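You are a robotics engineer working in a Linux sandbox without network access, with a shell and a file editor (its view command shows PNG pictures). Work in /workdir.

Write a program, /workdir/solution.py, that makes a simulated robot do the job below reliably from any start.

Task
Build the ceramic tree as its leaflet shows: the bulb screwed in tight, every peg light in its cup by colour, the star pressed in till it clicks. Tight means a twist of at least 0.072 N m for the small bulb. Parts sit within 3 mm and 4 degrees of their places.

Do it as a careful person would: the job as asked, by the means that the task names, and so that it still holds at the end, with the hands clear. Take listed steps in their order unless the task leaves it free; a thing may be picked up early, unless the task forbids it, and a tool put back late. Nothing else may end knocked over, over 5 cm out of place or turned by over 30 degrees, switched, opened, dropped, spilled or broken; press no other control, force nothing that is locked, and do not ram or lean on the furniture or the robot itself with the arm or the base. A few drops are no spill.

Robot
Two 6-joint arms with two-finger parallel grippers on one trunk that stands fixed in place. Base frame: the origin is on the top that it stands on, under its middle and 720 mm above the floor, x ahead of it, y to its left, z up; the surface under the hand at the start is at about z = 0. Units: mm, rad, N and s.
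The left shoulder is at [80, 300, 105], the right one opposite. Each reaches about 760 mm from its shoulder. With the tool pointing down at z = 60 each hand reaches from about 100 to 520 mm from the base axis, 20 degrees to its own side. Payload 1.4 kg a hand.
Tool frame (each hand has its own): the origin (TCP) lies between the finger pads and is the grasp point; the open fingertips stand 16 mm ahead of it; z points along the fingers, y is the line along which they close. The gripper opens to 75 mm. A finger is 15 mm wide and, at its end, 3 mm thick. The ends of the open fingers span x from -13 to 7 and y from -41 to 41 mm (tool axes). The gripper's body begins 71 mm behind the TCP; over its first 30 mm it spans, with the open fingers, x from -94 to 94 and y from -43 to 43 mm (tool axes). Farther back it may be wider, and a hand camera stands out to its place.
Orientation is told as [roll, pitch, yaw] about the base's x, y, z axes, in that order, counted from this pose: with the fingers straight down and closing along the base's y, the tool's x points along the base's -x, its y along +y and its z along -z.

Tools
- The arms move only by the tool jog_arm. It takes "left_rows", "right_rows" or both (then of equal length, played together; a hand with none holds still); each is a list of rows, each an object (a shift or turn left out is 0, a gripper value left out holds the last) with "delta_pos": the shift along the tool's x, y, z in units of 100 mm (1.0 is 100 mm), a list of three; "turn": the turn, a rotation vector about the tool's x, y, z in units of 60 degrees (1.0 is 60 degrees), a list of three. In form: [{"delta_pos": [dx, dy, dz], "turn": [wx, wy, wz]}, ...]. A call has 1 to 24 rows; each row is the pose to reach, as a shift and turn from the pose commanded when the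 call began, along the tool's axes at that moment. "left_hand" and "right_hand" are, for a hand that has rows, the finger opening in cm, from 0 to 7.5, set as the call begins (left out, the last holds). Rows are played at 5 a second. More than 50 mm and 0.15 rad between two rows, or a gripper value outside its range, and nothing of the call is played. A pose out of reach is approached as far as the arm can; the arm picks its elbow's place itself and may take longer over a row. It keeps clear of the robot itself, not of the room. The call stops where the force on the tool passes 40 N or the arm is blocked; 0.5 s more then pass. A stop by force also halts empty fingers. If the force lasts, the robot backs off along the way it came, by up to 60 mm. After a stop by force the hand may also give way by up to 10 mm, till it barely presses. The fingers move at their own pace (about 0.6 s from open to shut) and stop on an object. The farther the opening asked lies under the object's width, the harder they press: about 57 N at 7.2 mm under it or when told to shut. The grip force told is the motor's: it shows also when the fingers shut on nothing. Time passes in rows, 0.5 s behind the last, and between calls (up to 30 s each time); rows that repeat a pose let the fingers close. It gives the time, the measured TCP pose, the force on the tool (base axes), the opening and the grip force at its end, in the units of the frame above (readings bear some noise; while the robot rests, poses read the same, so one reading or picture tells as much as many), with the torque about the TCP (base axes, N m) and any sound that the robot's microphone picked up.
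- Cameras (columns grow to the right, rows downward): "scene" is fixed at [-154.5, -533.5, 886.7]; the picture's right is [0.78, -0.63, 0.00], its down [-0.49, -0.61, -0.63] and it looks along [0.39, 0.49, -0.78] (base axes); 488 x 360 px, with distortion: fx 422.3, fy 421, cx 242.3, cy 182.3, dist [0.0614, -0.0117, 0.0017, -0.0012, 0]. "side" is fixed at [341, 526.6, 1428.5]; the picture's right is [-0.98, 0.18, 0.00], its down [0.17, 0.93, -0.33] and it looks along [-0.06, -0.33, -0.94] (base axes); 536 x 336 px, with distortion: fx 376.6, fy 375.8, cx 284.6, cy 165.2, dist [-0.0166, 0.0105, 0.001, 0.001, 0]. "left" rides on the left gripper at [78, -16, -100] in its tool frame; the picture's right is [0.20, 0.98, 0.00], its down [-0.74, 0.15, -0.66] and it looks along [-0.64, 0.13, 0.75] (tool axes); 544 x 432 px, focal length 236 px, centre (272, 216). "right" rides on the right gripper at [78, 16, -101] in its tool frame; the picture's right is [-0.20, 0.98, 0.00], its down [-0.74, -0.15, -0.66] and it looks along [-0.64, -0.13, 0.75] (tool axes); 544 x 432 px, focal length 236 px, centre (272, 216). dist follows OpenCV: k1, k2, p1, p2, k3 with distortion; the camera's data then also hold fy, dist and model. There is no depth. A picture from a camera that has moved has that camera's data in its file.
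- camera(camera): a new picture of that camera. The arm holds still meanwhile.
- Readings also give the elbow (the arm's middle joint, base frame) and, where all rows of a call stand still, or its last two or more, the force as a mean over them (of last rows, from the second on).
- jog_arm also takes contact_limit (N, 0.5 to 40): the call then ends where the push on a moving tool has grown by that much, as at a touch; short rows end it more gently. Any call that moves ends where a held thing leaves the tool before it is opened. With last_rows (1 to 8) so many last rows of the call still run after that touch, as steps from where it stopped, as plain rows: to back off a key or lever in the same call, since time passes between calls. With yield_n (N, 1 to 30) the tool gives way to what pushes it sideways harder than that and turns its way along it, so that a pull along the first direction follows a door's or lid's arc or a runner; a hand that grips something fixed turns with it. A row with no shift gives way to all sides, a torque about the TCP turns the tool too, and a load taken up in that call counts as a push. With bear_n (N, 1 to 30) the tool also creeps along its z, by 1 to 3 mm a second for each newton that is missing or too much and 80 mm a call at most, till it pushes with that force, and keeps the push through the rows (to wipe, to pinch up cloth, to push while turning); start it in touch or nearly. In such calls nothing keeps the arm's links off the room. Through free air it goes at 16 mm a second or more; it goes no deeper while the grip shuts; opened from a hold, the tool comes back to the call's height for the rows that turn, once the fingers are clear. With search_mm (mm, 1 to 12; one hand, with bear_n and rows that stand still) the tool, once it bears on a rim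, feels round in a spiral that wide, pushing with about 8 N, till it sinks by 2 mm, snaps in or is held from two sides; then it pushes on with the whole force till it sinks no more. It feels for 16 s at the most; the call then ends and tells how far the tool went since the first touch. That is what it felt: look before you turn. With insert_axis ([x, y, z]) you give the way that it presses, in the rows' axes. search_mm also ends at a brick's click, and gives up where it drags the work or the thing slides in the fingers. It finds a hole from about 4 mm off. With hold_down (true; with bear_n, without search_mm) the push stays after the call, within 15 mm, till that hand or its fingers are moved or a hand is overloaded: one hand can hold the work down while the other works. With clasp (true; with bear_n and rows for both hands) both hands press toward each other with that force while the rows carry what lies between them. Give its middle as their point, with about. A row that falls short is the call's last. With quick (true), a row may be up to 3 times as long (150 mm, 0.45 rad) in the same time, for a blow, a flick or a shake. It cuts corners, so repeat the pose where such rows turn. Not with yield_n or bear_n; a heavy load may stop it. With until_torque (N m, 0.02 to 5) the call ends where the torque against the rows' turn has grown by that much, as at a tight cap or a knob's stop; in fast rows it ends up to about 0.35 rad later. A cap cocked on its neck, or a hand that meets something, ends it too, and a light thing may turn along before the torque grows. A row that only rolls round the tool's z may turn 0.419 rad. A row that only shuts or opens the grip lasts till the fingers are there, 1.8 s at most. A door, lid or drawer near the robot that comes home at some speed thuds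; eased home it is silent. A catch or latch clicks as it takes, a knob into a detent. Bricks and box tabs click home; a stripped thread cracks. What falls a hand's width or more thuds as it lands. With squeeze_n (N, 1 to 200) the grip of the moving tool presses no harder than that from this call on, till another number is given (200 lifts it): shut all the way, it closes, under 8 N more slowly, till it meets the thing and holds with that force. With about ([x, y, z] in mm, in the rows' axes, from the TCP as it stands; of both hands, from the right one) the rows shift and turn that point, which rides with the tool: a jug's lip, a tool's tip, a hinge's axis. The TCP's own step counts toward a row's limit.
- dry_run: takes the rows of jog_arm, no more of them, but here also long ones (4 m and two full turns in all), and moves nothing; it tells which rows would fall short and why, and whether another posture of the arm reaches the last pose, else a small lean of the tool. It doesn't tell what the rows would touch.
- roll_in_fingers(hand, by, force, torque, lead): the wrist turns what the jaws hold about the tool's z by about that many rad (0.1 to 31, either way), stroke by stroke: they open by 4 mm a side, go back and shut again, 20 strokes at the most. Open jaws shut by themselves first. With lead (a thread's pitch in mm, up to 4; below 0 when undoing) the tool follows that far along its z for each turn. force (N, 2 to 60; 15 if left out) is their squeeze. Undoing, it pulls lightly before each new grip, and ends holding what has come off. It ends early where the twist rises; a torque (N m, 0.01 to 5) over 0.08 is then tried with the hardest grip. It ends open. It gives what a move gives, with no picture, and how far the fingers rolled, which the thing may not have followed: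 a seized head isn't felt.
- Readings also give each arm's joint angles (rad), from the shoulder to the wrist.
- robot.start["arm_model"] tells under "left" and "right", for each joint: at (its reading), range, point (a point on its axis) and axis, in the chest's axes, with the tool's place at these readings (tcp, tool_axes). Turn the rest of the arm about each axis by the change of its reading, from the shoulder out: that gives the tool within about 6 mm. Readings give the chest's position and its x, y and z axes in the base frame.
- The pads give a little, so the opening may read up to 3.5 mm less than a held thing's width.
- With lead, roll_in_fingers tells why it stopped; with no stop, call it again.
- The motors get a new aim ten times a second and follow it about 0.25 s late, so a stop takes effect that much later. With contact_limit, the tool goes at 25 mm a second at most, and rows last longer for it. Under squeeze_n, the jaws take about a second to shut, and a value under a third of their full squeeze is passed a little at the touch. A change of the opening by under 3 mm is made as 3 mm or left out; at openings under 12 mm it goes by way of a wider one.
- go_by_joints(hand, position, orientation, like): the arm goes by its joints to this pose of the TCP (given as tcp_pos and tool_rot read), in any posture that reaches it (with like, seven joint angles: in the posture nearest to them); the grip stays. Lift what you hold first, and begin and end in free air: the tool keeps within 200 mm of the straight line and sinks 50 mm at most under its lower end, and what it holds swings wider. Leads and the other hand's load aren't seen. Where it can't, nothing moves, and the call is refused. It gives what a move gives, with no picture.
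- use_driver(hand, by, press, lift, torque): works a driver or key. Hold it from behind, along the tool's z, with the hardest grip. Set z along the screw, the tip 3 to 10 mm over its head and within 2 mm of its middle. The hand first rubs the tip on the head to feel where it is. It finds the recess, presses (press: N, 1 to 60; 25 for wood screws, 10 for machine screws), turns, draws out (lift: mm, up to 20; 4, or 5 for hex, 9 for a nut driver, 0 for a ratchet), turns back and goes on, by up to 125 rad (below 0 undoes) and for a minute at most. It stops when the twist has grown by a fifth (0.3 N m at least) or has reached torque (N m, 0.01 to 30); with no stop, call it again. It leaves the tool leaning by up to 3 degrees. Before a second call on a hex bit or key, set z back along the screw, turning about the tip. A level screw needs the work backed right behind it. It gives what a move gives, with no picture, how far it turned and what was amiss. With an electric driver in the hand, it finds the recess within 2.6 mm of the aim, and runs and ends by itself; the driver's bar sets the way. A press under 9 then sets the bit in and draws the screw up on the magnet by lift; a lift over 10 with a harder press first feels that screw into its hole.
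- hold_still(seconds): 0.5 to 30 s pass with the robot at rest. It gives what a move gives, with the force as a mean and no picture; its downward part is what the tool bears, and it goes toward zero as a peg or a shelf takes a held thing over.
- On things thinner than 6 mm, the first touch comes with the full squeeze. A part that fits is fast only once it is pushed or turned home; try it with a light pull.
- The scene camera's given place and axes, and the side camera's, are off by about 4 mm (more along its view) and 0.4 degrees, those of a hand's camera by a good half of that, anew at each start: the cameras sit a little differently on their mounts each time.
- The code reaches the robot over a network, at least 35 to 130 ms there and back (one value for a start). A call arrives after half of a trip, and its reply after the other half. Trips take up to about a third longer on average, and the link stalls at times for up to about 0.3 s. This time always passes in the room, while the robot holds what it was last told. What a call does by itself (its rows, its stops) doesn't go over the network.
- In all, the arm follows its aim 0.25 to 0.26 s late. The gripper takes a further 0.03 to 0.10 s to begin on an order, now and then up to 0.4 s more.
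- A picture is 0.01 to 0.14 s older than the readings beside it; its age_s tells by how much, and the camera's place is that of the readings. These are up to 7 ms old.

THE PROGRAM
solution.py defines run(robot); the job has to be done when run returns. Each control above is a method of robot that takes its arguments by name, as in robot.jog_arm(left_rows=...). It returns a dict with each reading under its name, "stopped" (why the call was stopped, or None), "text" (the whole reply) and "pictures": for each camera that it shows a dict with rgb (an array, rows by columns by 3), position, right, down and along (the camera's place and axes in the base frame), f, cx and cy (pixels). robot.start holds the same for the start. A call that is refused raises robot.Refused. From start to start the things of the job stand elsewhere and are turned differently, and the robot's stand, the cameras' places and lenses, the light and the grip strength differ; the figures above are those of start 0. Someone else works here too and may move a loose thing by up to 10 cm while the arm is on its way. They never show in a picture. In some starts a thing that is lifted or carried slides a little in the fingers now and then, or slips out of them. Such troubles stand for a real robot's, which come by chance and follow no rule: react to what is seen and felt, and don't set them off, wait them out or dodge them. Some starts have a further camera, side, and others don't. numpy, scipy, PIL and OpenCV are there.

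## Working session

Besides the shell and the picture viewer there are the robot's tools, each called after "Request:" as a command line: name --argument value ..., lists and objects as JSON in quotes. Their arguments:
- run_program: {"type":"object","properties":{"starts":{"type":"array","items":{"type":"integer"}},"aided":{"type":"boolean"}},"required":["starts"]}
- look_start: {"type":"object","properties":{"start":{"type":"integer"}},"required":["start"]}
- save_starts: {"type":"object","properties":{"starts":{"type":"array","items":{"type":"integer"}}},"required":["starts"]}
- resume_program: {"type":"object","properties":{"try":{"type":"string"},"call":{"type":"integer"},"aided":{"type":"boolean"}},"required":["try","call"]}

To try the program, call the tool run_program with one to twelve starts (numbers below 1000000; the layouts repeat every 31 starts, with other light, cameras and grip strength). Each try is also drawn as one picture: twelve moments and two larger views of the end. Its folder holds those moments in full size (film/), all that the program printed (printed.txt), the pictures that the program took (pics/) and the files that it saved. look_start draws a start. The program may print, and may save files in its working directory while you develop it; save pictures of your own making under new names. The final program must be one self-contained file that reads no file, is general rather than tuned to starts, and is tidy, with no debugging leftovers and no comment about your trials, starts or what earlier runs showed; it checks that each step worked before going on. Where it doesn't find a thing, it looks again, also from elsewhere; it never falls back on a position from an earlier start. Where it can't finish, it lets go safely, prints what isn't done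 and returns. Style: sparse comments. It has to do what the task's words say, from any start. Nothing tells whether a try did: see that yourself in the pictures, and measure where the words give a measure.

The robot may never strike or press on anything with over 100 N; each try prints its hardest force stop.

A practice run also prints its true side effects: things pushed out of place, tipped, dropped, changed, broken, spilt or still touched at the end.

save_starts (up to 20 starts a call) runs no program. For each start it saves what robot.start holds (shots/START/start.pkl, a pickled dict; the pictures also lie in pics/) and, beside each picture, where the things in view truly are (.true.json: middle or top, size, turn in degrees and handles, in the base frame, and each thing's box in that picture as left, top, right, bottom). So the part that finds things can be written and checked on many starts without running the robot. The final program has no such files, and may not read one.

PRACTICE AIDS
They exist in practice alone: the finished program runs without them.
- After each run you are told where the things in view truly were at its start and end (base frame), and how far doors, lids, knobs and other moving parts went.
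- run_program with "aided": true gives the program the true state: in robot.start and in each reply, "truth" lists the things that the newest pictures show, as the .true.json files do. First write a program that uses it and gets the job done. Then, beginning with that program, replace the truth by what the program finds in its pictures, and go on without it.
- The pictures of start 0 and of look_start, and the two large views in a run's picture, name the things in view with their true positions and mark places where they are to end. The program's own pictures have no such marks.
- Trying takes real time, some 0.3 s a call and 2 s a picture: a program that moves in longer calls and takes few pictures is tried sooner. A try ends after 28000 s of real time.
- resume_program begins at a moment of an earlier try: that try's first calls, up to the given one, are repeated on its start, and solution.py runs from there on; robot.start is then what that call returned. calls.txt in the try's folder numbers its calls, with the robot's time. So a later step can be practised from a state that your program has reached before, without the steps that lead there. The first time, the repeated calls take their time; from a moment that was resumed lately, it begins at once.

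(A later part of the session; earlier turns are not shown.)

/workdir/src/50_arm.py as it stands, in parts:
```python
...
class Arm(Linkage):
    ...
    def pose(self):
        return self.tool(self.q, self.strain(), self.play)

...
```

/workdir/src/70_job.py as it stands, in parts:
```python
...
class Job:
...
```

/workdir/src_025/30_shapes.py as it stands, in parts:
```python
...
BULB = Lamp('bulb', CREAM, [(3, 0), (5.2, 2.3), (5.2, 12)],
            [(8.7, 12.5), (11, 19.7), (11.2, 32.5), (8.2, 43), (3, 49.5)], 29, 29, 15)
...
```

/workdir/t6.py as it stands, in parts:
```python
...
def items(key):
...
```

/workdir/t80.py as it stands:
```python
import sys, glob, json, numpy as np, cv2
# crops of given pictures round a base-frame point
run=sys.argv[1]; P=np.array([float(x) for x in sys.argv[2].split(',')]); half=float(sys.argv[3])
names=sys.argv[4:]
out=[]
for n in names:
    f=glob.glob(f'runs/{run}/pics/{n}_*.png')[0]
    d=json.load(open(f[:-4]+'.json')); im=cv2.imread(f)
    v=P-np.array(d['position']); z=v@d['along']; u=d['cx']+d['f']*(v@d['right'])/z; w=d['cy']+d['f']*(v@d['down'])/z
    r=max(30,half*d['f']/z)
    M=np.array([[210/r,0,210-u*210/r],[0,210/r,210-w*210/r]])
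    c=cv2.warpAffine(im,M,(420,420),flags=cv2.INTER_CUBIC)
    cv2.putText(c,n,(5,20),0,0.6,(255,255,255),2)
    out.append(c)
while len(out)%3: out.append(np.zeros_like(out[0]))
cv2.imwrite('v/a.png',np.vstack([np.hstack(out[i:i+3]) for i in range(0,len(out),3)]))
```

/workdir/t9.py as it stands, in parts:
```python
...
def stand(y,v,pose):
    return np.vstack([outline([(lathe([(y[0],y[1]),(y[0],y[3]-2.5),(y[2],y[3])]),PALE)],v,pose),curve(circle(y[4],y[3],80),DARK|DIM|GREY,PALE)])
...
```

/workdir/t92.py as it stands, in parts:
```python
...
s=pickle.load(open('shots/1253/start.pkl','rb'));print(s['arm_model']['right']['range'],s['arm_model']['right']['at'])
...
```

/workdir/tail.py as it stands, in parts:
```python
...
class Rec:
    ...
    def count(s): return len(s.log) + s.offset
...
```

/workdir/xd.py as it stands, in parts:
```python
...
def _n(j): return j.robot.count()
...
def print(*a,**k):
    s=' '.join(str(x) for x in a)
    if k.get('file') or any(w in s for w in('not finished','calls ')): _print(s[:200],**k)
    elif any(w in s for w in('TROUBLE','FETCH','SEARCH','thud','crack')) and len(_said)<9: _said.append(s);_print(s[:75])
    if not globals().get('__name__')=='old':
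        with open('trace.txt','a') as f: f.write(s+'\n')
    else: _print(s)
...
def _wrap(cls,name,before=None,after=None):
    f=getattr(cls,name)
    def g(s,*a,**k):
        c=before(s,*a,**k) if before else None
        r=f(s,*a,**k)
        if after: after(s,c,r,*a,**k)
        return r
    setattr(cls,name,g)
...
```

```bash
cd /workdir && python t80.py 030_start1269 295,87,65 60 100 107 111 114 201 204 316 321 335 342 355 359; cat runs/030_start1269/calls.txt | sed -n 275,345p | awk '{printf "%s:%s:%s ", $1,$2,substr($4,1,3)}'
```

```text
275:524.5:cam 276:529.1:jog 277:533.3:jog 278:537.5:jog 279:541.7:jog 280:541.8:cam 281:542.9:jog 282:543.8:jog 283:544.8:jog 284:545.8:jog 285:547.8:jog 286:548.8:jog 287:549.7:jog 288:550.7:jog 289:552.1:jog 290:553.5:jog 291:555.2:jog 292:557.8:jog 293:557.9:cam 294:560.1:jog 295:562.4:jog 296:566.0:jog 297:569.1:jog 298:571.9:jog 299:573.7:jog 300:573.7:cam 301:576.0:jog 302:578.1:jog 303:579.1:jog 304:580.1:jog 305:581.1:jog 306:582.0:jog 307:583.0:jog 308:584.0:jog 309:586.2:jog 310:587.5:jog 311:589.7:jog 312:589.8:cam 313:594.7:jog 314:594.8:cam 315:599.6:jog 316:599.7:cam 317:600.1:cam 318:604.8:jog 319:604.8:cam 320:609.5:jog 321:609.5:cam 322:609.9:cam 323:614.5:jog 324:614.6:cam 325:619.2:jog 326:619.3:cam 327:619.7:cam 328:624.3:jog 329:624.4:cam 330:629.2:jog 331:629.3:cam 332:629.6:cam 333:634.3:jog 334:634.3:cam 335:639.0:jog 336:639.0:cam 337:639.3:cam 338:644.0:jog 339:644.0:cam 340:648.9:jog 341:648.9:cam 342:649.4:cam 343:654.0:jog 344:654.1:cam 345:658.9:jog 
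```

View /workdir/v/a.png

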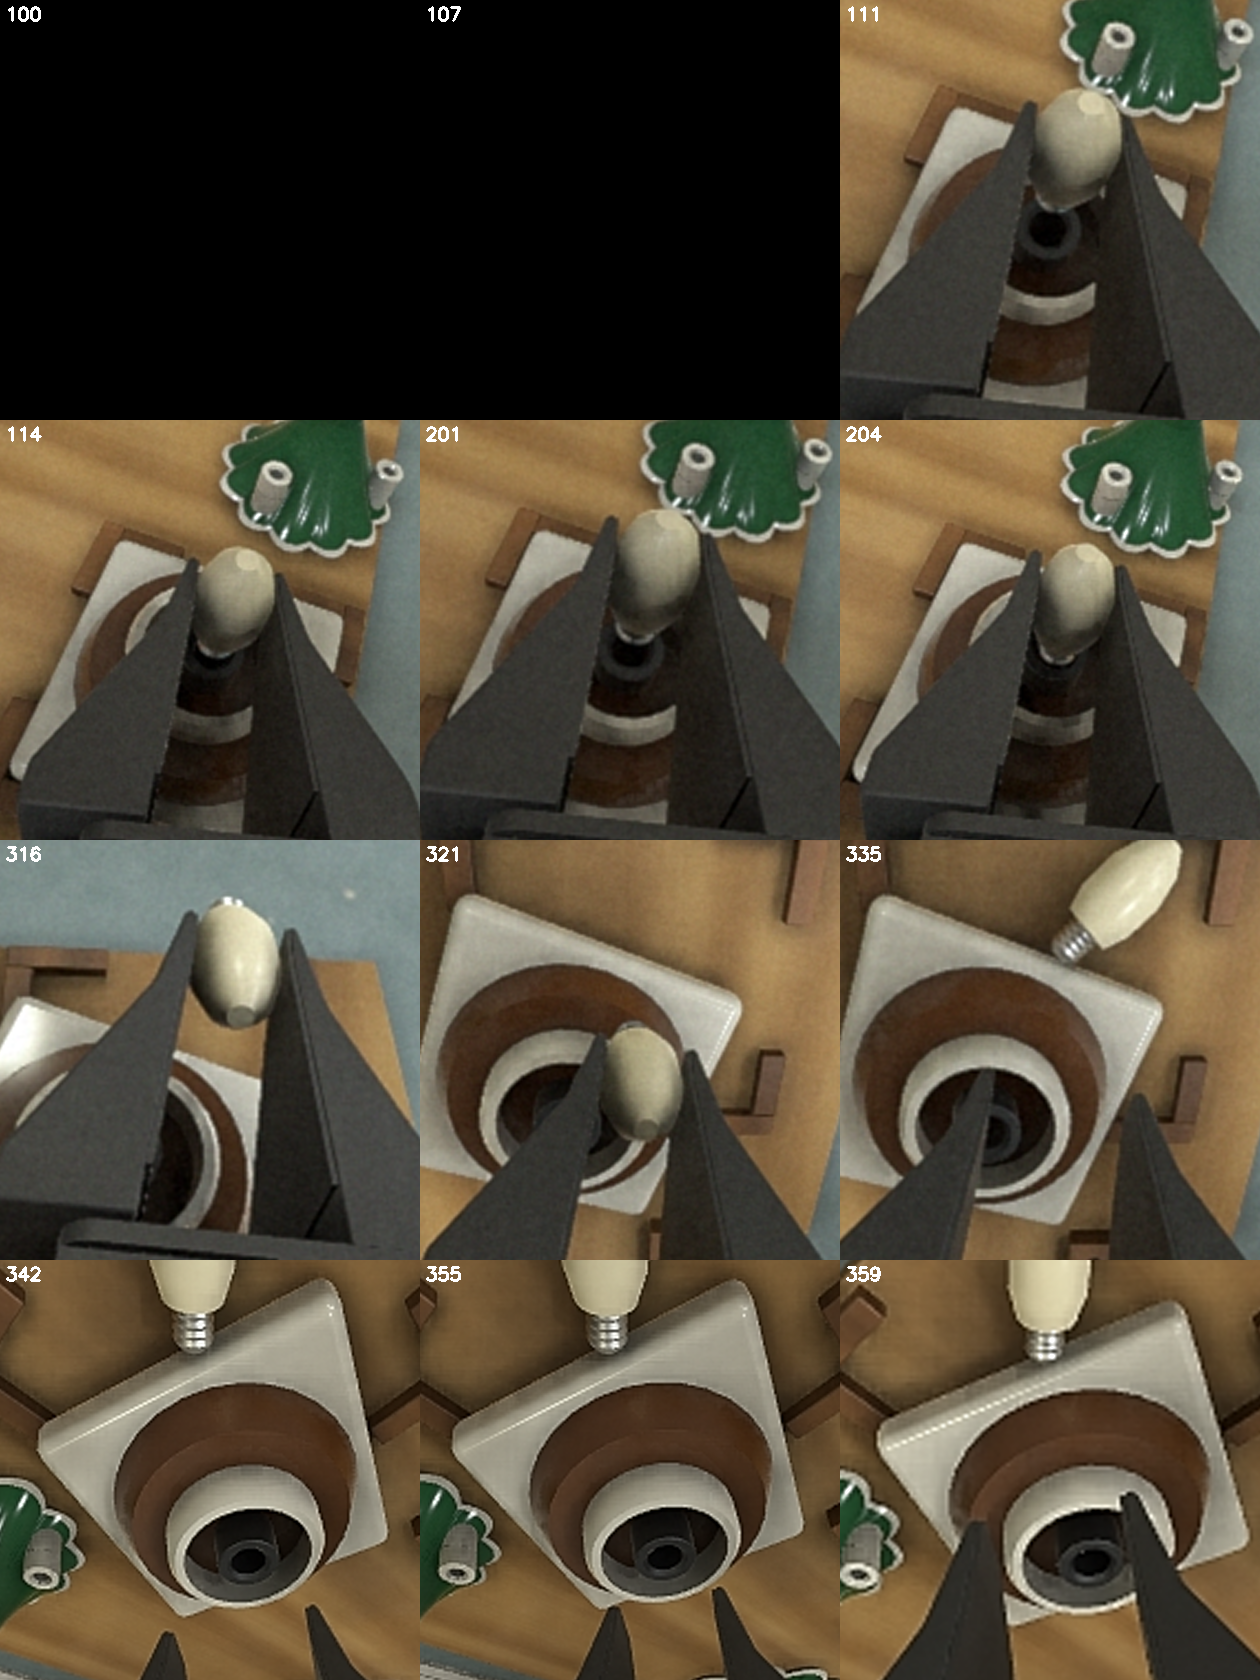

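```bash
cd /workdir && cat xd.py xk.py tail.py s.sh mk.sh; cat rebuild.py; cat src/45_find.py
```

```text
def wrap(a, period=2 * np.pi):
    return (a + period / 2) % period - period / 2


def yaw_of(R):
    return np.arctan2(R[1, 0] - R[0, 1], R[0, 0] + R[1, 1])


def _n(j): return j.robot.count()
_print=print;_said=[]
def print(*a,**k):
    s=' '.join(str(x) for x in a)
    if k.get('file') or any(w in s for w in('not finished','calls ')): _print(s[:200],**k)
    elif any(w in s for w in('TROUBLE','FETCH','SEARCH','thud','crack')) and len(_said)<9: _said.append(s);_print(s[:75])
    if not globals().get('__name__')=='old':
        with open('trace.txt','a') as f: f.write(s+'\n')
    else: _print(s)
def _desc(p):
    c=p.point(p.shape.height/2);a=p.pose[1][:,2];t=np.degrees(angle(a))
    return f"{p.shape.name[:3]}{p.shape.name.split()[-1][:1]}({c[0]:.0f},{c[1]:.0f},{c[2]:.0f}"+(' S' if p.seat else f" T{t:.0f}")+')'
def _tw(t): return '['+' '.join(f'{x:.1f}' for x in t[:3])+'|'+' '.join(f'{x:.1f}' for x in np.degrees(t[3:]))+']'
def _wrap(cls,name,before=None,after=None):
    f=getattr(cls,name)
    def g(s,*a,**k):
        c=before(s,*a,**k) if before else None
        r=f(s,*a,**k)
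        if after: after(s,c,r,*a,**k)
        return r
    setattr(cls,name,g)
_wrap(Job,'survey',after=lambda s,c,r:print('survey',_n(s),len(s.room.parts),' '.join(_desc(p) for p in s.room.parts)))
_wrap(Job,'take',before=lambda s,arm,part,grip,*a:print(f'#{_n(s)} TAKE',arm.side,_desc(part),'az',grip[0]*10,'tilt',grip[1]*7.5-90),
      after=lambda s,c,r,arm,*a:print('   width',arm.width))
_wrap(Job,'measure_held',before=lambda s,arm,v:arm.held.pose,
      after=lambda s,c,r,arm,v:print(f'   #{_n(s)} held',_tw(carry(PAD-c[0])@gap(arm.held.pose,c)),agreement(arm.held.shape,arm.held.pose,v.from_tool(),.7)))
_wrap(Job,'locate',before=lambda s,host,*v:host.pose,after=lambda s,c,r,host,*V:print('   host',_tw(gap(r,c)),sum(agreement(host.shape,r,v,.7) for v in V),round(np.degrees(yaw_of(r[1])),1)))
_wrap(Job,'scrutinise',before=lambda s,p:print(f'#{_n(s)} SCRUT',_desc(p),_LAST.get('value')),after=lambda s,c,r,p:print('   verdict',_desc(p),p.lost))
_wrap(Job,'put',before=lambda s,arm,seat:print(f'#{_n(s)} PUT',arm.side,seat.pose()[0].round(),'built' if seat in s.room.built else 'relay'))
_wrap(Job,'lower',after=lambda s,c,r,arm,seat,goal:print(f'   #{_n(s)} down',_tw(arm.miss(goal,arm.held.pose[0]))))
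_RIM=[None]
_wrap(Job,'feel_in',before=lambda s,arm,rim,d:_RIM.__setitem__(0,rim),after=lambda s,c,r,*a:print('   IN',r[:2].round(1)))
_wrap(Arm,'dip',before=lambda s,p,d,f=0:s.miss(_RIM[0],p)[:3].round(1),after=lambda s,c,r,p,d,f=0:print('   up') if d<0 else print(f'   dip{f}',*([c] if not f else []),s.miss(_RIM[0],p)[:3].round(1)))
_wrap(Job,'lay_down',before=lambda s,*a:print(f'#{_n(s)} LAYDOWN'))
_LAST={}
_fit0,_credit0=fit,credit
def fit(shape,pose,*a,**k):
    r=_fit0(shape,pose,*a,**k);_LAST['off']=gap(r,pose);return r
def credit(*a,**k):
    r=_credit0(*a,**k);_LAST['value']=r and round(r,2);return r
_wrap(Job,'check',after=lambda s,c,r,arm,part,seat:print(f'   #{_n(s)} check',_tw(_LAST['off']),_LAST['value']) if seat.host else 0)
_wrap(Job,'stroke',after=lambda s,c,r,arm,bulb,turns,squeeze:print(f'   screw #{_n(s)} {bulb.pose[0][2]-s.room.stand.pose[0][2]-BULB_HOME:.1f} {r[0]:.2f} {r[1]:.2f} {squeeze}'))
import sys
_wrap(Job,'recover',before=lambda s:print(f'#{_n(s)} TROUBLE',sys.exc_info()[1],*((_tw(_LAST['off']),_LAST['value']) if 'sit right' in str(sys.exc_info()[1]) else ())))
_wrap(Job,'straighten',before=lambda s,t:print(f'#{_n(s)} STRAIGHT',_tw(gap(t.seat.pose(),t.pose))))
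_wrap(Arm,'bear',after=lambda s,c,r,f:print('   bear',f,s.pose()[0].round(1),s.reply[s.side+'_wrist_force']))
_wrap(Job,'fetch',before=lambda s,p:print(f'#{_n(s)} FETCH',_desc(p)))
_wrap(Job,'inspect',after=lambda s,c,r:print(f'#{_n(s)} inspected',[_desc(p) for p in s.room.parts if p.lost or not p.seat],[round(float(astray(p)),1) for p in s.room.parts if isinstance(p.shape,Tier) and p.seat]))
_wrap(Job,'search',before=lambda s,shape:print(f'#{_n(s)} SEARCH',shape.name))
def _note(s,c,r,reply):
    for k in reply:
        if 'sound' in k or 'hear' in k: print('   SOUND',s.robot.count(),reply[k])
_wrap(Arm,'note',after=_note)
_wrap(Job,'examine',before=lambda s,p:print(f'#{_n(s)} EXAMINE',_desc(p)),after=lambda s,c,r,p:print('   found',[_desc(x) for x in s.room.known(p.shape) if not x.seat]))
_wrap(Job,'shows_in',after=lambda s,c,r,arm,seat:print('   shows',r,_tw(gap(compose(arm.pose(),arm.held.pose),seat.pose())*[1,1,1,0,0,0])[:-13],round(np.degrees(angle(compose(arm.pose(),arm.held.pose)[1][:,2])))) if seat.host in s.room.parts and isinstance(arm.held.shape,Lamp) else 0)
def _state(j):
    def th(t): return t and (t.shape.name,t.pose,'built' if t.seat in j.room.built else 'store' if t.seat else None,t.lost)
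    A=[dict({k:copy.deepcopy(v) for k,v in a.__dict__.items() if k not in('robot','reply','held')},held=th(a.held)) for a in j.arms]
    c=j.calibration
    return copy.deepcopy(dict(arms=A,values=c.values,information=c.information,guesses=c.guesses,parts=[th(p) for p in j.room.parts],busy=j.busy and j.busy.side))
def _restore(robot,S):
    def th(t):
        if not t: return None
        p=Thing([s for s in PARTS if s.name==t[0]][0],t[1]);p.kind=t[2];p.lost=t[3];p.sure=True;return p
    init=Arm.__init__;todo=list(S['arms'])
    def make(a,robot,side): a.__dict__.update(todo.pop(0));a.robot=robot;a.held=th(a.held);a.reply=robot.start
    Arm.__init__=make;j=Job(robot);Arm.__init__=init
    B=[Thing(WORK_BOARD,S['guesses'][0]),Thing(PARTS_BOARD,S['guesses'][1])];c=j.calibration=Calibration(j.arms,B);c.information=S['information'];c.adopt(S['values'],[])
    j.room=Room(j.arms,B);j.room.parts=[th(t) for t in S['parts']];j.busy=next((a for a in j.arms if a.side==S['busy']),None)
    for p in j.room.parts:
        if p.kind=='store': p.seat=min(j.room.racks+sum(j.room.holders.values(),[]),key=lambda s:norm(s.pose()[0]-p.pose[0]))
    fill=Room.filling
    def filling(room,seat):
        for p in room.parts:
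            if getattr(p,'kind',0)=='built' and p.seat is None and norm(p.pose[0]-seat.pose()[0])<9 and seat in room.built and p.shape is j.wanted: p.seat=seat;p.kind=None
        return fill(room,seat)
    Room.filling=filling;j.survey=lambda:None
    inst=j.install
    def install(shape,seats): j.wanted=shape;inst(shape,seats)
    j.install=install
    return j
CK={}
for _m in('take','put','tighten'): _wrap(Job,_m,before=lambda s,*a:CK.__setitem__(_n(s),_state(s)))
import pickle, time, traceback, copy
np.set_printoptions(precision=2, suppress=True, linewidth=200)
class Rec:
    offset = 0
    def count(s): return len(s.log) + s.offset
    def __init__(s, r): s.r = r; s.start = r.start; s.Refused = r.Refused; s.log = []
    def __getattr__(s, n):
        def f(**k):
            try: o = getattr(s.r, n)(**k)
            except s.Refused as e: s.log.append((n, k, str(e))); raise
            c = dict(o)
            if c.get('pictures'): c['pictures'] = {h: dict(p, rgb=cv2.imencode('.png', p['rgb'])[1]) for h, p in c['pictures'].items()}
            s.log.append((n, k, c)); return o
        return f
_run = run
def run(robot):
    if type(robot).__name__ == 'Replay': return _run(robot)
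    r = Rec(robot)
    try: _run(r)
    except Exception: traceback.print_exc(file=__import__('sys').stdout)
    finally:
        print('calls', len(r.log), 'pics', sum(l[0] == 'camera' for l in r.log), 'cpu', round(time.process_time()))
        pickle.dump(globals().get('CK'), open('ckpt.pkl', 'wb'))
        pickle.dump(dict(start=r.start, log=r.log), open('rec.pkl', 'wb'))
s() { awk -v a=$3 -v b=$4 '{if(match($0,/#[0-9]+/)){n=substr($0,RSTART+1,RLENGTH-1)+0}; if(n>=a&&n<=b)print}' runs/$1_start$2/trace.txt | cut -c1-105 | sed 's/^ *//' | paste -sd';' | sed -E 's/;(#[0-9]+ (PUT|TAKE))/\n\1/g'; }
#!/bin/sh
cd /workdir; cat src/*.py "$@" > solution.py; python3 -m py_compile solution.py && wc -l solution.py
"""state of a final-build run, rebuilt from its pictures"""
from dev import *
import dev,glob,json,os,types
def pics(d):
    return sorted((int(os.path.basename(f).split('_')[0]),os.path.basename(f)[:-4].split('_')[1],f) for f in glob.glob(d+'/pics/*.png') if not os.path.basename(f).startswith('000'))
def view_of(j,item,opening=None):
    n,side,f=item;a=j.arms[side=='right'];p=json.load(open(f[:-4]+'.json'));p['rgb']=cv2.imread(f)[...,::-1].copy()
    q=inverse(a.base,compose(a.camera_pose(p),invert(a.mount)));a.play=np.clip((q-a.q)/0.004,-1,1);a.q=a.aim=q;a.width=opening or 24
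    v=View(p,a,(q,np.zeros(6),a.play))
    if not opening:
        v.eye=a.camera_mount();dark=v.classes&(GREY|DARK)>0
        def score(o):
            r=np.zeros(dark.shape,'u1')
            for piece in gripper_pieces(o)[:2]: cv2.fillConvexPoly(r,cv2.convexHull(v.project(piece).astype('i4')),1)
            return dark[r>0].mean()
        a.width=max((11.5,23.5,34,47.6,59.4,75),key=score);v=View(p,a,(q,np.zeros(6),a.play))
    v.n=n;return v
def rebuild(run,n,upto=10**9,keep=12):
    d=f'runs/{run}_start{n}';R=types.SimpleNamespace(start=pickle.load(open(f'shots/{n}/start.pkl','rb')),Refused=Exception)
    j=Job(R);P=[p for p in pics(d) if p[0]<=upto];V=[view_of(j,p,75) for p in P[:22]]
    B=[rough_board(WORK_BOARD,V,1),rough_board(PARTS_BOARD,V,-1)];c=j.calibration=Calibration(j.arms,B);c.learn(V,(50,30,14,6,3,2));c.fix_boards()
    room=j.room=Room(j.arms,B);V=[]
    for p in P[22:-keep:3]+P[-keep:]:
        v=view_of(j,p);c.learn([v],(3,2));v.eye=v.arm.eye(v.state);V=V[-keep+1:]+[v]
    for shape,h,turn,pegs in LEAFLET:
        seat=Seat(room.stand,standing([0,0,h],rad(turn)),COLLAR);t=Thing(shape,seat.pose(),seat);room.built[seat]=shape;room.parts.append(t)
        t.pose=fit(shape,t.pose,V,np.diag([1,1,.7,.004,.004,.03]))
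        for cup,peg in zip(shape.cups,pegs):
            s=Seat(t,standing(cup-PEG_STEM*UP),PEG_STEM);room.built[s]=peg;room.parts.append(Thing(peg,s.pose(),s))
    s=Seat(t,standing([0,0,SMALL.height-STAR_STEM]),STAR_STEM,STAR_LIFT);room.built[s]=STAR;room.parts.append(Thing(STAR,s.pose(),s))
    for p in room.parts: p.sure=True
    return j,V
# ---------------------------------------------------------------- finding parts

def likeness(shape, pose, view):
    """How well a part's silhouette overlaps its colour in a picture, and the share of it in view."""
    middle = pose[0] + shape.middle * pose[1][:, 2]
    distance = norm(middle - view.eye[0])
    if distance > 520 + 3 * shape.radius or (abs(view.project(middle) - view.centre) > view.centre + 60).any():
        return 0.0, 0.0
    hulls = [view.project(pose[0] + piece @ pose[1].T) for piece in shape.body]
    corners, pad = np.vstack(hulls), int((0.4 * shape.radius + 2.5) * view.f / distance) + 1
    if abs(corners).max() > 1200:
        return 0.0, 0.0
    low = np.floor(corners.min(0)) - pad
    size = (corners.max(0) + pad + 2 - low).astype(int)
    mask = np.zeros(size[::-1], 'u1')
    for hull in hulls:
        hull = hull - 0.6 * unit(hull - hull.mean(0))
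        cv2.fillConvexPoly(mask, cv2.convexHull(((hull - low) * 16).astype('i4')), 1, shift=4)
    labels = cv2.warpAffine(view.labels, np.c_[np.eye(2), -low], size, flags=cv2.INTER_NEAREST)
    near = cv2.distanceTransform(1 - mask, cv2.DIST_L2, 3) <= pad
    colour = near & (labels & shape.colour > 0)
    seen = (mask > 0) & (labels > 0) & (colour | (labels & DIM == 0) | (labels & GREEN > 0))
    return (seen & colour).sum() / max((seen | colour).sum(), 12), seen.sum() / max(mask.sum(), 1)


def lying(shape, middle, direction):
    R = pointing(heading(direction)) @ spin(2, np.pi / 2)
    return middle - shape.middle * R[:, 2], R


def doubt_about(shape, pose, shift, rise, tilt, turn):
    return carry(-shape.middle * pose[1][:, 2]) @ np.diag([shift, shift, rise, tilt, tilt, turn])


def right_way(shape, pose, views):
    """The given pose or, if its outline fits the pictures better, that of a lamp lying the other way round."""
    if upright(pose) or shape is STAR:
        return pose
    axis = pose[1][:, 2]
    turned = [lying(shape, pose[0] + z * axis, np.arctan2(-axis[1], -axis[0]))
              for z in (shape.middle, shape.height - shape.middle)]
    turned = [fit(shape, p, views, doubt_about(shape, p, 3, 0.4, 0.05, 0.2), (6, 4, 2, 2)) for p in turned]
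    hits = np.array([sum(agreement(shape, p, view, 0.7)[0] for view in views) for p in (pose, *turned)])
    return (pose, *turned)[hits.argmax()]


def blobs(shape, view):
    """The middles of patches in a part's colour and about its size."""
    mask = (view.labels & shape.colour > 0).astype('u1')
    mask = cv2.morphologyEx(mask, cv2.MORPH_OPEN, np.ones((5, 5) if shape.radius > 10 else (2, 2)))
    _, _, stats, middles = cv2.connectedComponentsWithStats(mask)
    for area, pixel in zip(stats[1:, 4], middles[1:]):
        point = view.ground(pixel, BOARD_TOP + shape.middle / 2)
        size = area * ((point - view.eye[0]) @ view.eye[1][:, 2] / view.f / shape.radius) ** 2
        if area > 14 and 0.6 < size < 14 and norm(point - view.eye[0]) < 560:
            yield pixel


def guesses(room, shape, view, pixel):
    """The ways in which a part could rest at a pixel, as (pose, seat)."""
    found = []
    for seat in room.stores(shape) + room.empty_seats(shape):
        middle = seat.pose()[0] + shape.middle * UP
        if norm(view.ground(pixel, middle[2]) - middle) < 12 + shape.radius:
            found.append((seat.pose(), seat))
    for floor in (0, BOARD_TOP):
        for height in [shape.middle] * (shape is not STAR) + [shape.width / 2] * (not isinstance(shape, Tier)):
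            middle = view.ground(pixel, floor + height)
            if room.floor(middle) != floor or not room.on_table(middle):
                continue
            if height == shape.middle:
                found.append((standing(middle - height * UP), None))
            else:
                found += [(lying(shape, middle, a), None) for a in rad(np.arange(0, 360, 20))]
    return found


def climbed(score, shape, pose):
    """Shifts a pose and turns it about the upright, in ever smaller steps, to raise its score."""
    best, tier = score(pose), isinstance(shape, Tier)
    for step in (0.4, 0.4, 0.2, 0.2, 0.1, 0.05)[:6 if tier else 4]:
        twists = [np.r_[step * shape.radius * heading(a), 0, 0, 0] for a in np.arange(6) * np.pi / 3]
        twists += [] if tier else [np.r_[0, 0, 0, way * step * UP] for way in (-0.8, 0.8)]
        for twist in twists:
            tried = nudged(pose, carry(-shape.middle * pose[1][:, 2]) @ twist)
            if (value := score(tried)) > best:
                best, pose = value, tried
    return pose


def fit_tier(room, tier, rough, views):
    """Tries the turns of the scalloped rim, then finds which scallops bear the cups."""
    def score(pose):
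        return sum(agreement(tier, pose, view)[0] for view in views)

    def cups_seen(pose):
        labels = np.array([view.colours(pose[0] + tier.lips @ pose[1].T) for view in views])
        return np.sum(np.where(labels & (GREEN | TABLE | WOOD), -1, labels & (PALE | GREY) > 0))

    foot = rough[0] * [1, 1, 0] + max(room.floor(p) for p in circle(tier.rim / 2, 0, 8, rough[0])) * UP
    level = len({room.floor(p) for p in circle(tier.rim, 0, 12, foot)}) == 1
    doubt = np.diag([8, 8, 0.3, 0.004, 0.004, 0.15] if level else [8, 8, 2.5, 0.07, 0.07, 0.15])
    pose = max((fit(tier, standing(foot, a), views, doubt, (16, 9, 5, 3)) for a in rad([0, 10, 20])), key=score)
    pose = max(((pose[0], pose[1] @ spin(2, k * np.pi / 6)) for k in range(12 // tier.turns)), key=cups_seen)
    return fit(tier, pose, views, doubt, (3, 2))


def credit(room, shape, pose, views, skip=None):
    """How well a part shows at a pose, in the views that have it in sight; None if none has."""
    middle, values = pose[0] + shape.middle * pose[1][:, 2], []
    for view in views:
        value, share = likeness(shape, pose, view)
        if share > (0.35 if isinstance(shape, Tier) else 0.6) and room.in_sight(view.eye[0], middle, skip):
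            if isinstance(shape, Tier):
                hits, count = agreement(shape, pose, view, 1.5)
                value = min(value, hits / max(count, 30) + 0.1)
            values.append(value)
    return np.percentile(values, 60) if values else None


def find(room, shape, views):
    """Looks for the parts of one shape whose places aren't known."""
    held = [arm.held.shape for arm in room.arms if arm.held]
    missing, candidates = PARTS.count(shape) - held.count(shape) - len(room.known(shape)), []
    spots = [(view, pixel) for view in views for pixel in blobs(shape, view)] if missing else []
    for view, pixel in sorted(spots, key=lambda s: norm(s[0].ground(s[1], 20) - s[0].eye[0])):
        taken = [part for part in room.parts if not part.lost] + [part for _, part in candidates]
        ray = np.array([view.ground(pixel, z) for z in np.arange(2, min(220, view.eye[0][2] - 20), 4)])
        options = guesses(room, shape, view, pixel)
        if not options or room.gap_at(ray, [thing for thing in taken if thing.shape.colour & shape.colour]) < 2:
            continue
        near = sorted((v for v in views if likeness(shape, options[0][0], v)[1] > 0.3 or v is view),
                      key=lambda v: norm(v.eye[0] - options[0][0][0]))[:6]

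        def score(pose):
            return sum(np.prod(likeness(shape, pose, v)) for v in near)

        options = sorted(options, key=lambda option: -score(option[0]))
        options = [o for o in options if o[1]] + [o for o in options if not o[1]][:4]
        results = []
        for pose, seat in options:
            if isinstance(shape, Tier) and seat:
                pose = fit(shape, pose, near, np.diag([1.5, 1.5, 1, 0.01, 0.01, 0.06]))
            elif isinstance(shape, Tier):
                pose = fit_tier(room, shape, climbed(score, shape, pose), near)
            elif shape is STAR and not seat:
                doubt = doubt_about(shape, pose, 4, 4, 0.3, 0.3)
                pose = fit(shape, climbed(score, shape, pose), near, doubt, (9, 6, 4, 2))
            elif not seat:
                doubt = doubt_about(shape, pose, 3, 0.4, 0.05, 0.02 if upright(pose) else 0.3)
                pose = fit(shape, climbed(score, shape, pose), near, doubt, (4, 2, 2))
            results.append((score(pose) * (1.08 if seat else 1), Thing(shape, pose, seat)))
        part = max(results, key=lambda result: result[0])[1]
        part.pose = right_way(shape, part.pose, near)
        middle = part.point(shape.middle)
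        free = part.seat or room.gap_at(middle, taken + room.fixed) > 2
        free = free and all(norm(middle - spot) > 20 for spot in room.mirages)
        if free and (value := credit(room, shape, part.pose, near) or 0) > 0.5:
            candidates.append((value + 0.02 * score(part.pose), part))
    for _, part in sorted(candidates, key=lambda c: -c[0])[:missing]:
        room.enter(part)
```

```bash
cd /workdir && cat src/55_plan.py src/35_room.py
```

```text
# ---------------------------------------------------------------- planning

SPARE = 12.0  # how much wider than a part the fingers open
RANDOM = np.random.default_rng(0)


def upright(pose):
    return pose[1][2, 2] > 0.7


def reachable(q):
    """How freely the joints can move there, with the elbow bent and the wrist kept off the base's axis."""
    wrist = chain(0, np.nan_to_num(q))[0][4]
    out = wrist[..., 0] * np.cos(q[..., 0]) + wrist[..., 1] * np.sin(q[..., 0])
    return np.where((out > 105) & (q[..., 1] > -0.8), np.minimum(leeway(q), 0.7 * (q[..., 2] - 0.5)), -1)


def grip_poses(room, shape, pose):
    """The tool's poses for all grips on a part at rest, and how far each had to be raised."""
    R = pose[1] @ GRIPS
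    waist = pose[0] + shape.waist * pose[1][:, 2]
    lowest = pose[0][2] + shape.shoulder if upright(pose) else room.floor(waist) + 1.5
    tips = np.array(list(itertools.product((-6, 6), (-shape.width / 2 - 9, shape.width / 2 + 9), (16,)))) - PAD
    rise = np.maximum(lowest - waist[2] - (R[..., 2, :] @ tips.T).min(-1), 0)
    return (waist - R @ PAD + rise[..., None] * UP, R), rise


def pose_costs(room, arm, tools, opening, lift, margin):
    """How awkward each tool pose is, with the way straight up from it; inf where it won't do."""
    costs = np.full(tools[0].shape[:-1], np.inf)
    q = np.stack([arm.joints(shifted(tools, h * UP)) for h in (0, lift / 3, lift)])
    free = reachable(q).min(0)
    ok = (free > 0.02 + 0.04 * margin) & (abs(q[2] - q[0]).max(-1) < 0.7)
    if ok.any():
        gaps = room.clearances(arm, q[:, ok], hand_spheres(opening, arm.sign)).min(0)
        gaps[:, -1] += 9  # the robot itself guards this gap, so a narrow one is worth a try
        crowded = np.where(gaps > 1.8 * margin - 1, (np.maximum(14 - gaps, 0) / 9) ** 2, np.inf).sum(-1)
        crowded += np.maximum(13 - gaps[:, -1], 0)
        eye, stem = compose(tools, arm.mount)[0][ok], compose(tools, (PAD, np.eye(3)))[0][ok] - 12 * UP
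        sight = np.linspace(eye, stem, 12, axis=1)[:, 1:9] + 10 * UP
        hidden = room.distances(sight, np.zeros(8), room.parts + room.furniture[:1]).min(-1) < 6
        flat = np.maximum(angle(unit(eye - stem)) - rad(65), 0) / rad(3)
        cramped = (np.maximum(0.25 - free[ok], 0) / 0.1) ** 2 + norm(q[0][ok][:, 4:], axis=1) ** 2 / 4
        costs[ok] = crowded + 2 * hidden + flat + cramped
    return costs


def off_axis(arm, grips):
    """How far from end-on the hand's camera sees a part that it holds."""
    return np.arccos(abs(unit(grips @ (arm.mount[0] - PAD))[..., 2]))


def grip_costs(room, arm, shape, pose, lift=HOVER, margin=1.0):
    tools, rise = grip_poses(room, shape, pose)
    costs = pose_costs(room, arm, tools, shape.width + SPARE, lift, margin)
    ok, waist = np.isfinite(costs), pose[0] + shape.waist * pose[1][:, 2]
    shut = hand_spheres(shape.narrowest, arm.sign)
    others = [thing for thing in room.parts + room.furniture if room.gap_at(waist, [thing]) > 0]
    caught = room.distances(tools[0][ok][:, None] + apply(tools[1][ok][:, None], shut[:, :3]), shut[:, 3], others)
    costs[ok] += np.where(caught.min(-1) > 0.8, 0, np.inf)
    slant = np.arccos(np.clip(-tools[1][..., 2, 2], -1, 1))
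    costs += slant ** 2 + (tools[1][..., 2, 1] / 0.2) ** 2 + np.where(rise < 5.5, rise / 4, np.inf)
    if isinstance(shape, Lamp):
        costs += np.interp(off_axis(arm, GRIPS), rad([15, 19, 33]), (14, 1.4 if upright(pose) else 7, 0))
    if isinstance(shape, Star):
        costs[abs(GRIPS[..., 1] @ shape.closing) < 0.99] = np.inf
    return costs


def catches(lamp):
    """Ways to catch a lying lamp anywhere and any way round, as (stand-in, height on the lamp, shift, cost by grip).

    With a shift the hand stays beside the lamp, wide open, and a finger sweeps it in.
    """
    snug, wide = Bundle(lamp, lamp.height), Bundle(lamp, 62)
    ways = [(snug, share * lamp.height, np.zeros(3), share != 0.5) for share in (0.5, 0.25, 0.75)]
    for way in heading(rad(np.arange(0, 360, 30))):
        ways.append((wide, lamp.middle, (29 - lamp.radius) * way, np.where(abs(GRIPS[..., 1] @ way) > 0.96, 4, np.inf)))
    return ways


def folded(costs, shape):
    """Each arm's least cost among grips that the part's symmetry makes alike."""
    return costs.reshape(2, shape.turns, -1).min(1)


def open_spots(room, shape):
    """Free places in the open to lay a part down for a new grip."""
    spots = []
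    for x, y in itertools.product(range(200, 451, 50), range(-440, 441, 40)):
        floors = {room.floor(p) for p in circle(shape.radius + 25, 0, 8, (x, y, 0))}
        foot = np.array([x, y, min(floors)], float)
        space = room.distances(foot[None] + 15 * UP, np.full(1, shape.radius + 35.0), room.parts + room.furniture).min()
        if len(floors) == 1 and space > 0 and room.off_tree(foot) > shape.radius + 50:
            spots.append((norm(foot[:2] - [330, 0]) - 4 * space, foot))
    feet = []
    for _, foot in sorted(spots, key=lambda spot: spot[0]):
        if len(feet) < 3 and all(norm(foot - other) > 140 for other in feet):
            feet.append(foot)
    if isinstance(shape, (Tier, Bundle)):
        return [Seat(None, standing(foot, a)) for foot in feet for a in rad([0, 30])]
    thickness = (STAR if shape is STAR_TIPS else shape).width
    return [Seat(None, lying(shape, foot + thickness / 2 * UP, a)) for foot in feet for a in rad(np.arange(0, 360, 60))]


def spare_seats(room, shape):
    return room.stores(shape) + open_spots(room, shape)


def next_move(room, parts, seats, noise, margin):
    """The part's index and the arm, grip and seat of the easiest move; the seat may be a stop on the way.

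    Where no grip will do, the index comes with None for the rest.
    """
    shape = parts[0].shape

    def tables(pose, seat):
        lift = seat.lift if seat else HOVER
        costs = np.array([grip_costs(room, arm, shape, pose, lift, margin) for arm in room.arms])
        return costs + noise * RANDOM.random((2, 1, costs.shape[2]))

    def moves(origins, targets):
        a, b = (np.array([folded(costs, shape) for costs in group]) for group in (origins, targets))
        return a[:, None] + b

    picks = [tables(part.pose, part.seat) + part.snags for part in parts]
    places = [tables(seat.pose(), seat) for seat in seats]
    direct = moves(picks, places).min((2, 3))
    k, goal = min(zip(*linear_sum_assignment(np.minimum(direct, 40))), key=lambda pair: direct[pair])
    if direct[k, goal] > 12:
        count, seats = len(seats), seats + spare_seats(room, shape)
        places += [tables(seat.pose(), seat) for seat in seats[count:]]
        ends = goal if len(parts) > 1 else range(count)
        onward = dijkstra(moves(places, places).min((2, 3)) + 6, indices=ends, min_only=True)
        goal = np.argmin(moves([picks[k]], places)[0].min((1, 2)) + onward + 1e3 * np.isinf(onward))
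    totals = picks[k].reshape(2, shape.turns, -1) + folded(places[goal], shape)[:, None]
    if not np.isfinite(totals.min()):
        return k, None, None, None
    side, *grip = np.unravel_index(totals.argmin(), picks[k].shape)
    return k, room.arms[side], tuple(grip), seats[goal]


def placing(room, arm, held, seat, noise=0):
    """The turn about its axis with which a held part is set down most easily, and its cost."""
    shape = held.shape
    turns = standing([0, 0, 0], np.arange(shape.turns) * 2 * np.pi / shape.turns)
    tools = compose(compose(seat.pose(), turns), invert(held.pose))
    costs = pose_costs(room, arm, tools, max(shape.width, arm.width) + SPARE, seat.lift, 0)
    costs += noise * RANDOM.random(len(costs))
    if not upright(seat.pose()):
        costs += (tools[1][:, 2, 1] / 0.2) ** 2
    elif isinstance(shape, Lamp) and off_axis(arm, held.pose[1].T) < rad(15):
        costs += np.inf
    return (turns[0], turns[1][costs.argmin()]), costs.min()


def vantages(room, point, size):
    """An arm and up to two of its postures that show a spot from close above."""
    R = GRIPS[::2, VERTICAL - 6:VERTICAL + 7:2].reshape(-1, 3, 3)
    tools, options = (point - R @ [20, 0, 100 + size / 2], R), []
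    for arm in room.arms:
        q, eyes = arm.joints(tools), compose(tools, arm.mount)[0]
        for k in np.flatnonzero(reachable(q) > 0.08):
            options.append((angle(unit(eyes[k] - point)) + 0.1 * norm(q[k] - arm.q), arm, q[k], eyes[k]))
    chosen = []
    for _, arm, q, eye in sorted(options, key=lambda option: option[0]):
        if len(chosen) < 2 and all(arm is first and norm(eye - other) > 70 for first, _, other in chosen):
            others = [thing for thing in room.fixed + room.parts if room.gap_at(point, [thing]) > 0]
            sight = np.linspace(point, eye, 30)[2:]
            if room.gap_at(sight, others) > 4 and room.clearances(arm, q, arm.spheres()).min() > 12:
                chosen.append((arm, q, eye))
    return [(arm, q) for arm, q, _ in chosen]


def raised_postures(arm, q):
    p, R = arm.tool(q)
    straight = arm.joints((p + np.array([30 * UP, 60 * UP, 110 * UP, -45 * R[:, 2]]), R))
    leaned = q + np.array([[0.15], [0.3], [0.55]]) * [0, -1, 0, 0, 0, 0]
    levelled = leaned + np.array([[0.1], [0.2], [0.3]]) * [0, 0, -1, 1, 0, 0]
    return np.vstack([straight, leaned, levelled])


def route(room, arm, goal):
    """The corners of a way in joint space that keeps clear of the room."""
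    ends, hand = np.array([arm.q, goal]), arm.spheres()
    spots, end_gaps = arm.tool(ends)[0], room.clearances(arm, ends, hand)
    end_free = min(0.03, reachable(ends).min())

    def clear(a, b):
        q = np.vstack([a, spaced(arm.base, [a, b], 10)])
        away = norm(arm.tool(q)[0][:, None] - spots, axis=2)
        need = np.minimum((end_gaps - 2 + widening * away[..., None]).min(1), margin)
        return reachable(q).min() >= end_free - 0.01 and (room.clearances(arm, q, hand) >= need).all()

    for (margin, widening), count in itertools.product(((16, 0.15), (8, 0.04)), (0, 40, 150)):
        nodes = [ends] + [raised_postures(arm, q) for q in (*ends, ends.mean(0))] + [[mirrored(RAISED, arm)]]
        about = ends[0] + RANDOM.random((count, 1)) * (ends[1] - ends[0]) - [0, 0.3, 0, 0, 0, 0]
        nodes = np.vstack(nodes + [about + RANDOM.normal(0, 0.35, (count, 6))])
        usable = reachable(nodes) > 0.03
        usable[usable] = room.clearances(arm, nodes[usable], hand).min(-1) > 3
        usable[:2] = True
        nodes = nodes[usable]
        lengths = norm((nodes[:, None] - nodes) * [3, 4, 3, 2, 2, 1], axis=2) + 0.7
        checked = {}
        for _ in range(150):
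            before = dijkstra(lengths, indices=1, return_predecessors=True)[1]
            if before[0] < 0:
                break
            way = [0]
            while way[-1] != 1:
                way.append(before[way[-1]])
            for a, b in zip(way, way[1:]):
                if (a, b) not in checked:
                    checked[a, b] = clear(nodes[a], nodes[b])
                if not checked[a, b]:
                    lengths[a, b] = lengths[b, a] = np.inf
                    break
            else:
                return nodes[way[1:]]
    raise Trouble(f'no clear way for the {arm.side} arm')


# ---------------------------------------------------------------- the room

FAR = 40.0  # clearances are only told apart below this
HOVER, STAR_LIFT = 30.0, 20.0
GRIPS = spin(2, rad(np.arange(0, 360, 10))[:, None]) @ spin(1, rad(np.arange(-90, 91, 7.5))) @ DOWNWARD
VERTICAL = 12  # the tilt, among GRIPS, that runs along the part's axis


class Thing:
    def __init__(self, shape, pose, seat=None):
        self.shape, self.pose, self.seat = shape, pose, seat
        self.lost = self.sure = False  # not where it was; seen well enough to be gripped
        self.snags = np.zeros((2, *GRIPS.shape[:2]))  # by arm and grip, a cost for those that failed on it

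    def point(self, z):
        return self.pose[0] + z * self.pose[1][:, 2]


class Seat:
    """A place for a part, depth deep in a host or, with no host, in the open. It is clear at the height lift."""

    def __init__(self, host, place, depth=3.0, lift=HOVER):
        self.host, self.place, self.depth, self.lift = host, place, depth, lift

    def pose(self):
        return compose(self.host.pose, self.place) if self.host else self.place


def hand_spheres(opening, sign):
    """Spheres (x, y, z, radius) in the tool's frame that cover fingers, body and camera."""
    spheres = []
    for z in (14.3, 11, 6.5, 1, -6, -14, -23, -33, -44, -55):
        r = np.interp(z, (-58, -40, -20, 0, 16), (28, 20, 11, 6, 3)) / 2
        back = np.interp(z, (-52, -40, -30, 0, 16), (-94, -65, -50, -20, -6))
        for x in np.linspace(back + r, 6 - r, 4 if z > 0 else 5):
            spheres += [(x, side * (opening / 2 + r), z, r) for side in (-1, 1)]
    spheres += [(x, y, z, 19) for x in (-79, -56, -33, -10) for y in (-28, 0, 28) for z in (-70, -95)]
    spheres += [(-44, 0, -125, 36), (90, -16 * sign, -114, 23), (55, -10 * sign, -115, 12), (25, 0, -115, 12)]
    return np.array(spheres)


def arm_spheres(arm, q, hand):
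    """Middles and radii of the hand's spheres, then of wrist, forearm and, last, three on the upper arm."""
    P, frames = chain(0, arm.bent(q))
    limbs = [P[4], P[3]] + [P[2] + u * (P[3] - P[2]) for u in (0, 0.25, 0.5, 0.75)]
    limbs += [P[1] + u * (P[2] - P[1]) for u in (0.25, 0.5, 0.75)]
    in_hand = P[6][..., None, :] + hand[:, :3] @ np.swapaxes(frames[5], -1, -2)
    middles = np.concatenate([in_hand, np.stack(limbs, -2)], -2)
    return arm.footing()[0] + middles @ arm.footing()[1].T, np.r_[hand[:, 3], 55, 45, 55, 40, 38, 38, 36, 36, 36]


def own_gap(arm, q):
    """How far the hand keeps from where the robot stops it short of its arm's foot and upper arm."""
    P, frames = chain(0, q)
    hand = np.array([(-8, 0, 3, 35), (-26, 0, -59, 59), (-63, 0, -70, 56),
                     (85, -18 * arm.sign, -109, 27), (-47, 0, -149, 40)])
    middles = P[6][..., None, None, :] + apply(frames[5][..., None, None, :, :], hand[:, None, :3])
    foot = np.array([(6, y, -68) for y in (-80, -40, 0, 40, 80)])
    upper = P[1][..., None, None, :] + apply(frames[1][..., None, None, :, :], np.outer(range(4), (-5, 0, 39)))
    gaps = np.concatenate([norm(middles - foot, axis=-1) - 25, norm(middles - upper, axis=-1) - 38], -1)
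    return (gaps - hand[:, 3:]).min((-1, -2)) - 10


class Room:
    """What stands on the table, and how close an arm comes to it."""

    def __init__(self, arms, boards):
        self.arms, self.boards, self.parts = arms, boards, []
        self.built = {}  # the seats on the tree, and the shape that each takes
        self.mirages = []  # places where a close look showed no part after all
        work, spare = boards
        self.stand = Thing(STAND, compose(work.pose, standing([-60, -158, BOARD_TOP])))
        self.leaflet = Thing(Box(30, 255, 290), compose(work.pose, (np.array([220.0, -241, 0]), spin(1, rad(20)))))
        self.table = Thing(Box(407, 628, 100), compose(work.pose, standing([-12, -236, -100])))
        self.furniture = [self.stand, Thing(Box(66, 66, 10), self.stand.pose), self.leaflet,
                          Thing(Round([(60, 0), (60, 900)]), standing([0, 0, 0]))]
        racks_and_holders = [(work, (-85, 70), (12, 112, 21)), (spare, (-100, 5), (12, 132, 21)),
                             (spare, (-20, -70), (14, 14, 24.5)), (spare, (60, -70), (10, 10, 24))]
        walls_and_cupboards = [(work, (445, -240), (50, 900, 900)), (work, (180, 580), (300, 200, 230)),
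                               (work, (170, -1100), (300, 200, 900))]
        for board, middle, half in racks_and_holders + walls_and_cupboards:
            self.furniture.append(Thing(Box(*half), compose(board.pose, standing([*middle, 0]))))
        for arm in arms:
            foot = standing(arm.footing()[0] * [1, 1, 0])
            self.furniture += [Thing(Box(37, 101, 20), foot), Thing(Round([(45, 0), (45, 150)]), foot)]
        self.fixed = [*boards, *self.furniture, self.table]
        self.racks = [Seat(board, standing([*hole, 12]), PEG_STEM) for board in boards for hole in board.shape.holes]
        self.holders = {BULB: [Seat(spare, standing([-20, -70, 12]), 12.5)],
                        STAR: [Seat(spare, standing([60, -70, 12], a), STAR_STEM, STAR_LIFT)
                               for a in rad([90, 135, 0, 45])]}

    def floor(self, point):
        return BOARD_TOP * any(all(abs((point - b.pose[0]) @ b.pose[1])[:2] < b.shape.half[:2]) for b in self.boards)

    def on_table(self, point):
        beneath = point * [1, 1, 0] - 100 * UP
        return self.gap_at(beneath, [self.table]) < -12 and self.gap_at(point, [self.leaflet]) > -15

    def off_tree(self, point):
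        """How far a point lies outside the ground that the tree will cover."""
        return norm((point - self.stand.pose[0])[:2]) - LARGE.radius

    def stores(self, shape):
        """The empty racks or holder for a part."""
        seats = self.holders.get(shape, self.racks * isinstance(shape, Lamp))
        return [seat for seat in seats if self.filling(seat) is None]

    def empty_seats(self, shape):
        return [seat for seat, wanted in self.built.items() if wanted is shape and self.filling(seat) is None]

    def filling(self, seat):
        return next((part for part in self.parts if part.seat is seat and not part.lost), None)

    def known(self, shape):
        return [part for part in self.parts if part.shape is shape and not part.lost]

    def enter(self, part):
        """Notes a part that was found; it stands for the nearest lost one of its shape."""
        def apart(other):
            return norm(other.point(part.shape.middle) - part.point(part.shape.middle))

        lost = [other for other in self.parts if other.shape is part.shape and other.lost]
        ghost = min(lost, key=apart, default=None)
        if ghost and apart(ghost) < 15:
            ghost.pose, ghost.seat, ghost.lost = part.pose, part.seat, False
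        else:
            self.parts = [other for other in self.parts if other is not ghost] + [part]

    def distances(self, middles, radii, things):
        """The gap between the spheres and each of the things."""
        gaps = np.full(middles.shape[:-2] + (len(things),), FAR)
        for k, thing in enumerate(things):
            offsets = middles - thing.pose[0]
            near = np.einsum('...i,...i', offsets, offsets) < (thing.shape.reach + radii + FAR) ** 2
            if near.any():
                d = np.full(near.shape, np.inf)
                d[near] = thing.shape.distance(offsets[near] @ thing.pose[1])
                gaps[..., k] = np.minimum((d - radii).min(-1), FAR)
        return gaps

    def gap_at(self, points, things):
        points = np.reshape(points, (-1, 3))
        return self.distances(points, np.zeros(len(points)), things).min(initial=FAR)

    def clearances(self, arm, q, hand):
        """The arm's gaps to the things, to the other arm, parked, and to itself."""
        middles, radii = arm_spheres(arm, q, hand)
        other = self.arms[arm is self.arms[0]]
        others, sizes = arm_spheres(other, mirrored(PARKED, other), hand_spheres(40, other.sign)[::4])
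        big = np.r_[np.flatnonzero(radii[:-9] > 11.5)[::-2], -9:-3]
        across = norm(middles[..., big, None, :] - others, axis=-1) - radii[big, None] - sizes - 45
        gaps = self.distances(middles[..., :-3, :], radii[:-3], self.fixed + self.parts)
        return np.concatenate([gaps, np.minimum(np.stack([across.min((-1, -2)), own_gap(arm, q)], -1), FAR)], -1)

    def in_sight(self, eye, point, skip=None):
        ray = point + np.arange(14, min(250, norm(eye - point)), 5)[:, None] * unit(eye - point)
        others = [thing for thing in self.fixed + self.parts if thing is not skip and not thing.lost]
        return self.gap_at(ray, others) > 1
```

```bash
cd /workdir && cat shots/1272/pics/000_side.true.json | head -c 700; cat > xt.py <<'EOF'
_TRUE={}
def _truth(s,c,r):
    for t in (s.robot.log[-1][2].get('truth') or []):
        if any(w in t.get('name','') for w in('tier','stand','bulb','star')): _TRUE[t['name']]=(s.robot.count(),t)
_wrap(Arm,'look',after=_truth)
def _tell(s,*a,**k):
    st=s.room.stand.pose[0]
    print(f'   #{_n(s)} TRUE',' '.join(f"{k[:3]}{k.split()[-1][:1]}@{n}{t['middle'][:2]}" for k,(n,t) in _TRUE.items()))
    print('   EST',st[:2].round(1),' '.join(f"{p.shape.name[:3]}{(p.pose[0]-st)[:2].round(1)}" for p in s.room.parts if isinstance(p.shape,Tier) and p.seat))
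for _m in('stack','inspect','tighten'): _wrap(Job,_m,after=_tell)
_wrap(Job,'straighten',before=_tell)
_ex=Job.examine;_EX=[0]
def _examine(s,p):
    _EX[0]+=p.shape is BULB
    if _EX[0]>4: raise SystemError('enough')
    return _ex(s,p)
Job.examine=_examine
EOF
./mk.sh xd.py xk.py xt.py tail.py
```

```text
{"time_s": 0.0, "things": [{"name": "large tree tier", "centre": [459.0, 421.0, 43.0], "size": [194.0, 194.0, 66.0], "yaw": 97.0, "tilt": 0, "foot_top_z": [10.0, 76.0], "box": [315, 228, 363, 281]}, {"name": "red peg light", "centre": [281.0, 483.0, 17.0], "size": [13.0, 12.0, 33.0], "yaw": -2.0, "tilt": 0, "foot_top_z": [0.0, 33.0]}, {"name": "yellow peg light", "centre": [304.0, -241.0, 27.0], "size": [13.0, 12.0, 33.0], "yaw": 114.0, "tilt": 0, "foot_top_z": [10.0, 43.0]}, {"name": "red peg light", "centre": [270.0, 295.0, 29.0], "size": [13.0, 12.0, 33.0], "yaw": -90.0, "tilt": 0, "foot_top_z": [12.0, 45.0]}, {"name": "yellow peg light", "centre": [321.0, -358.0, 27.0], "size": [13.0, 122152 solution.py
```

```bash
cd /workdir && sed -i "s/t\['middle'\]\[:2\]/t.get('centre',t.get('middle'))[:2]/" xt.py && ./mk.sh xd.py xk.py xt.py tail.py
```

```text
2152 solution.py
```

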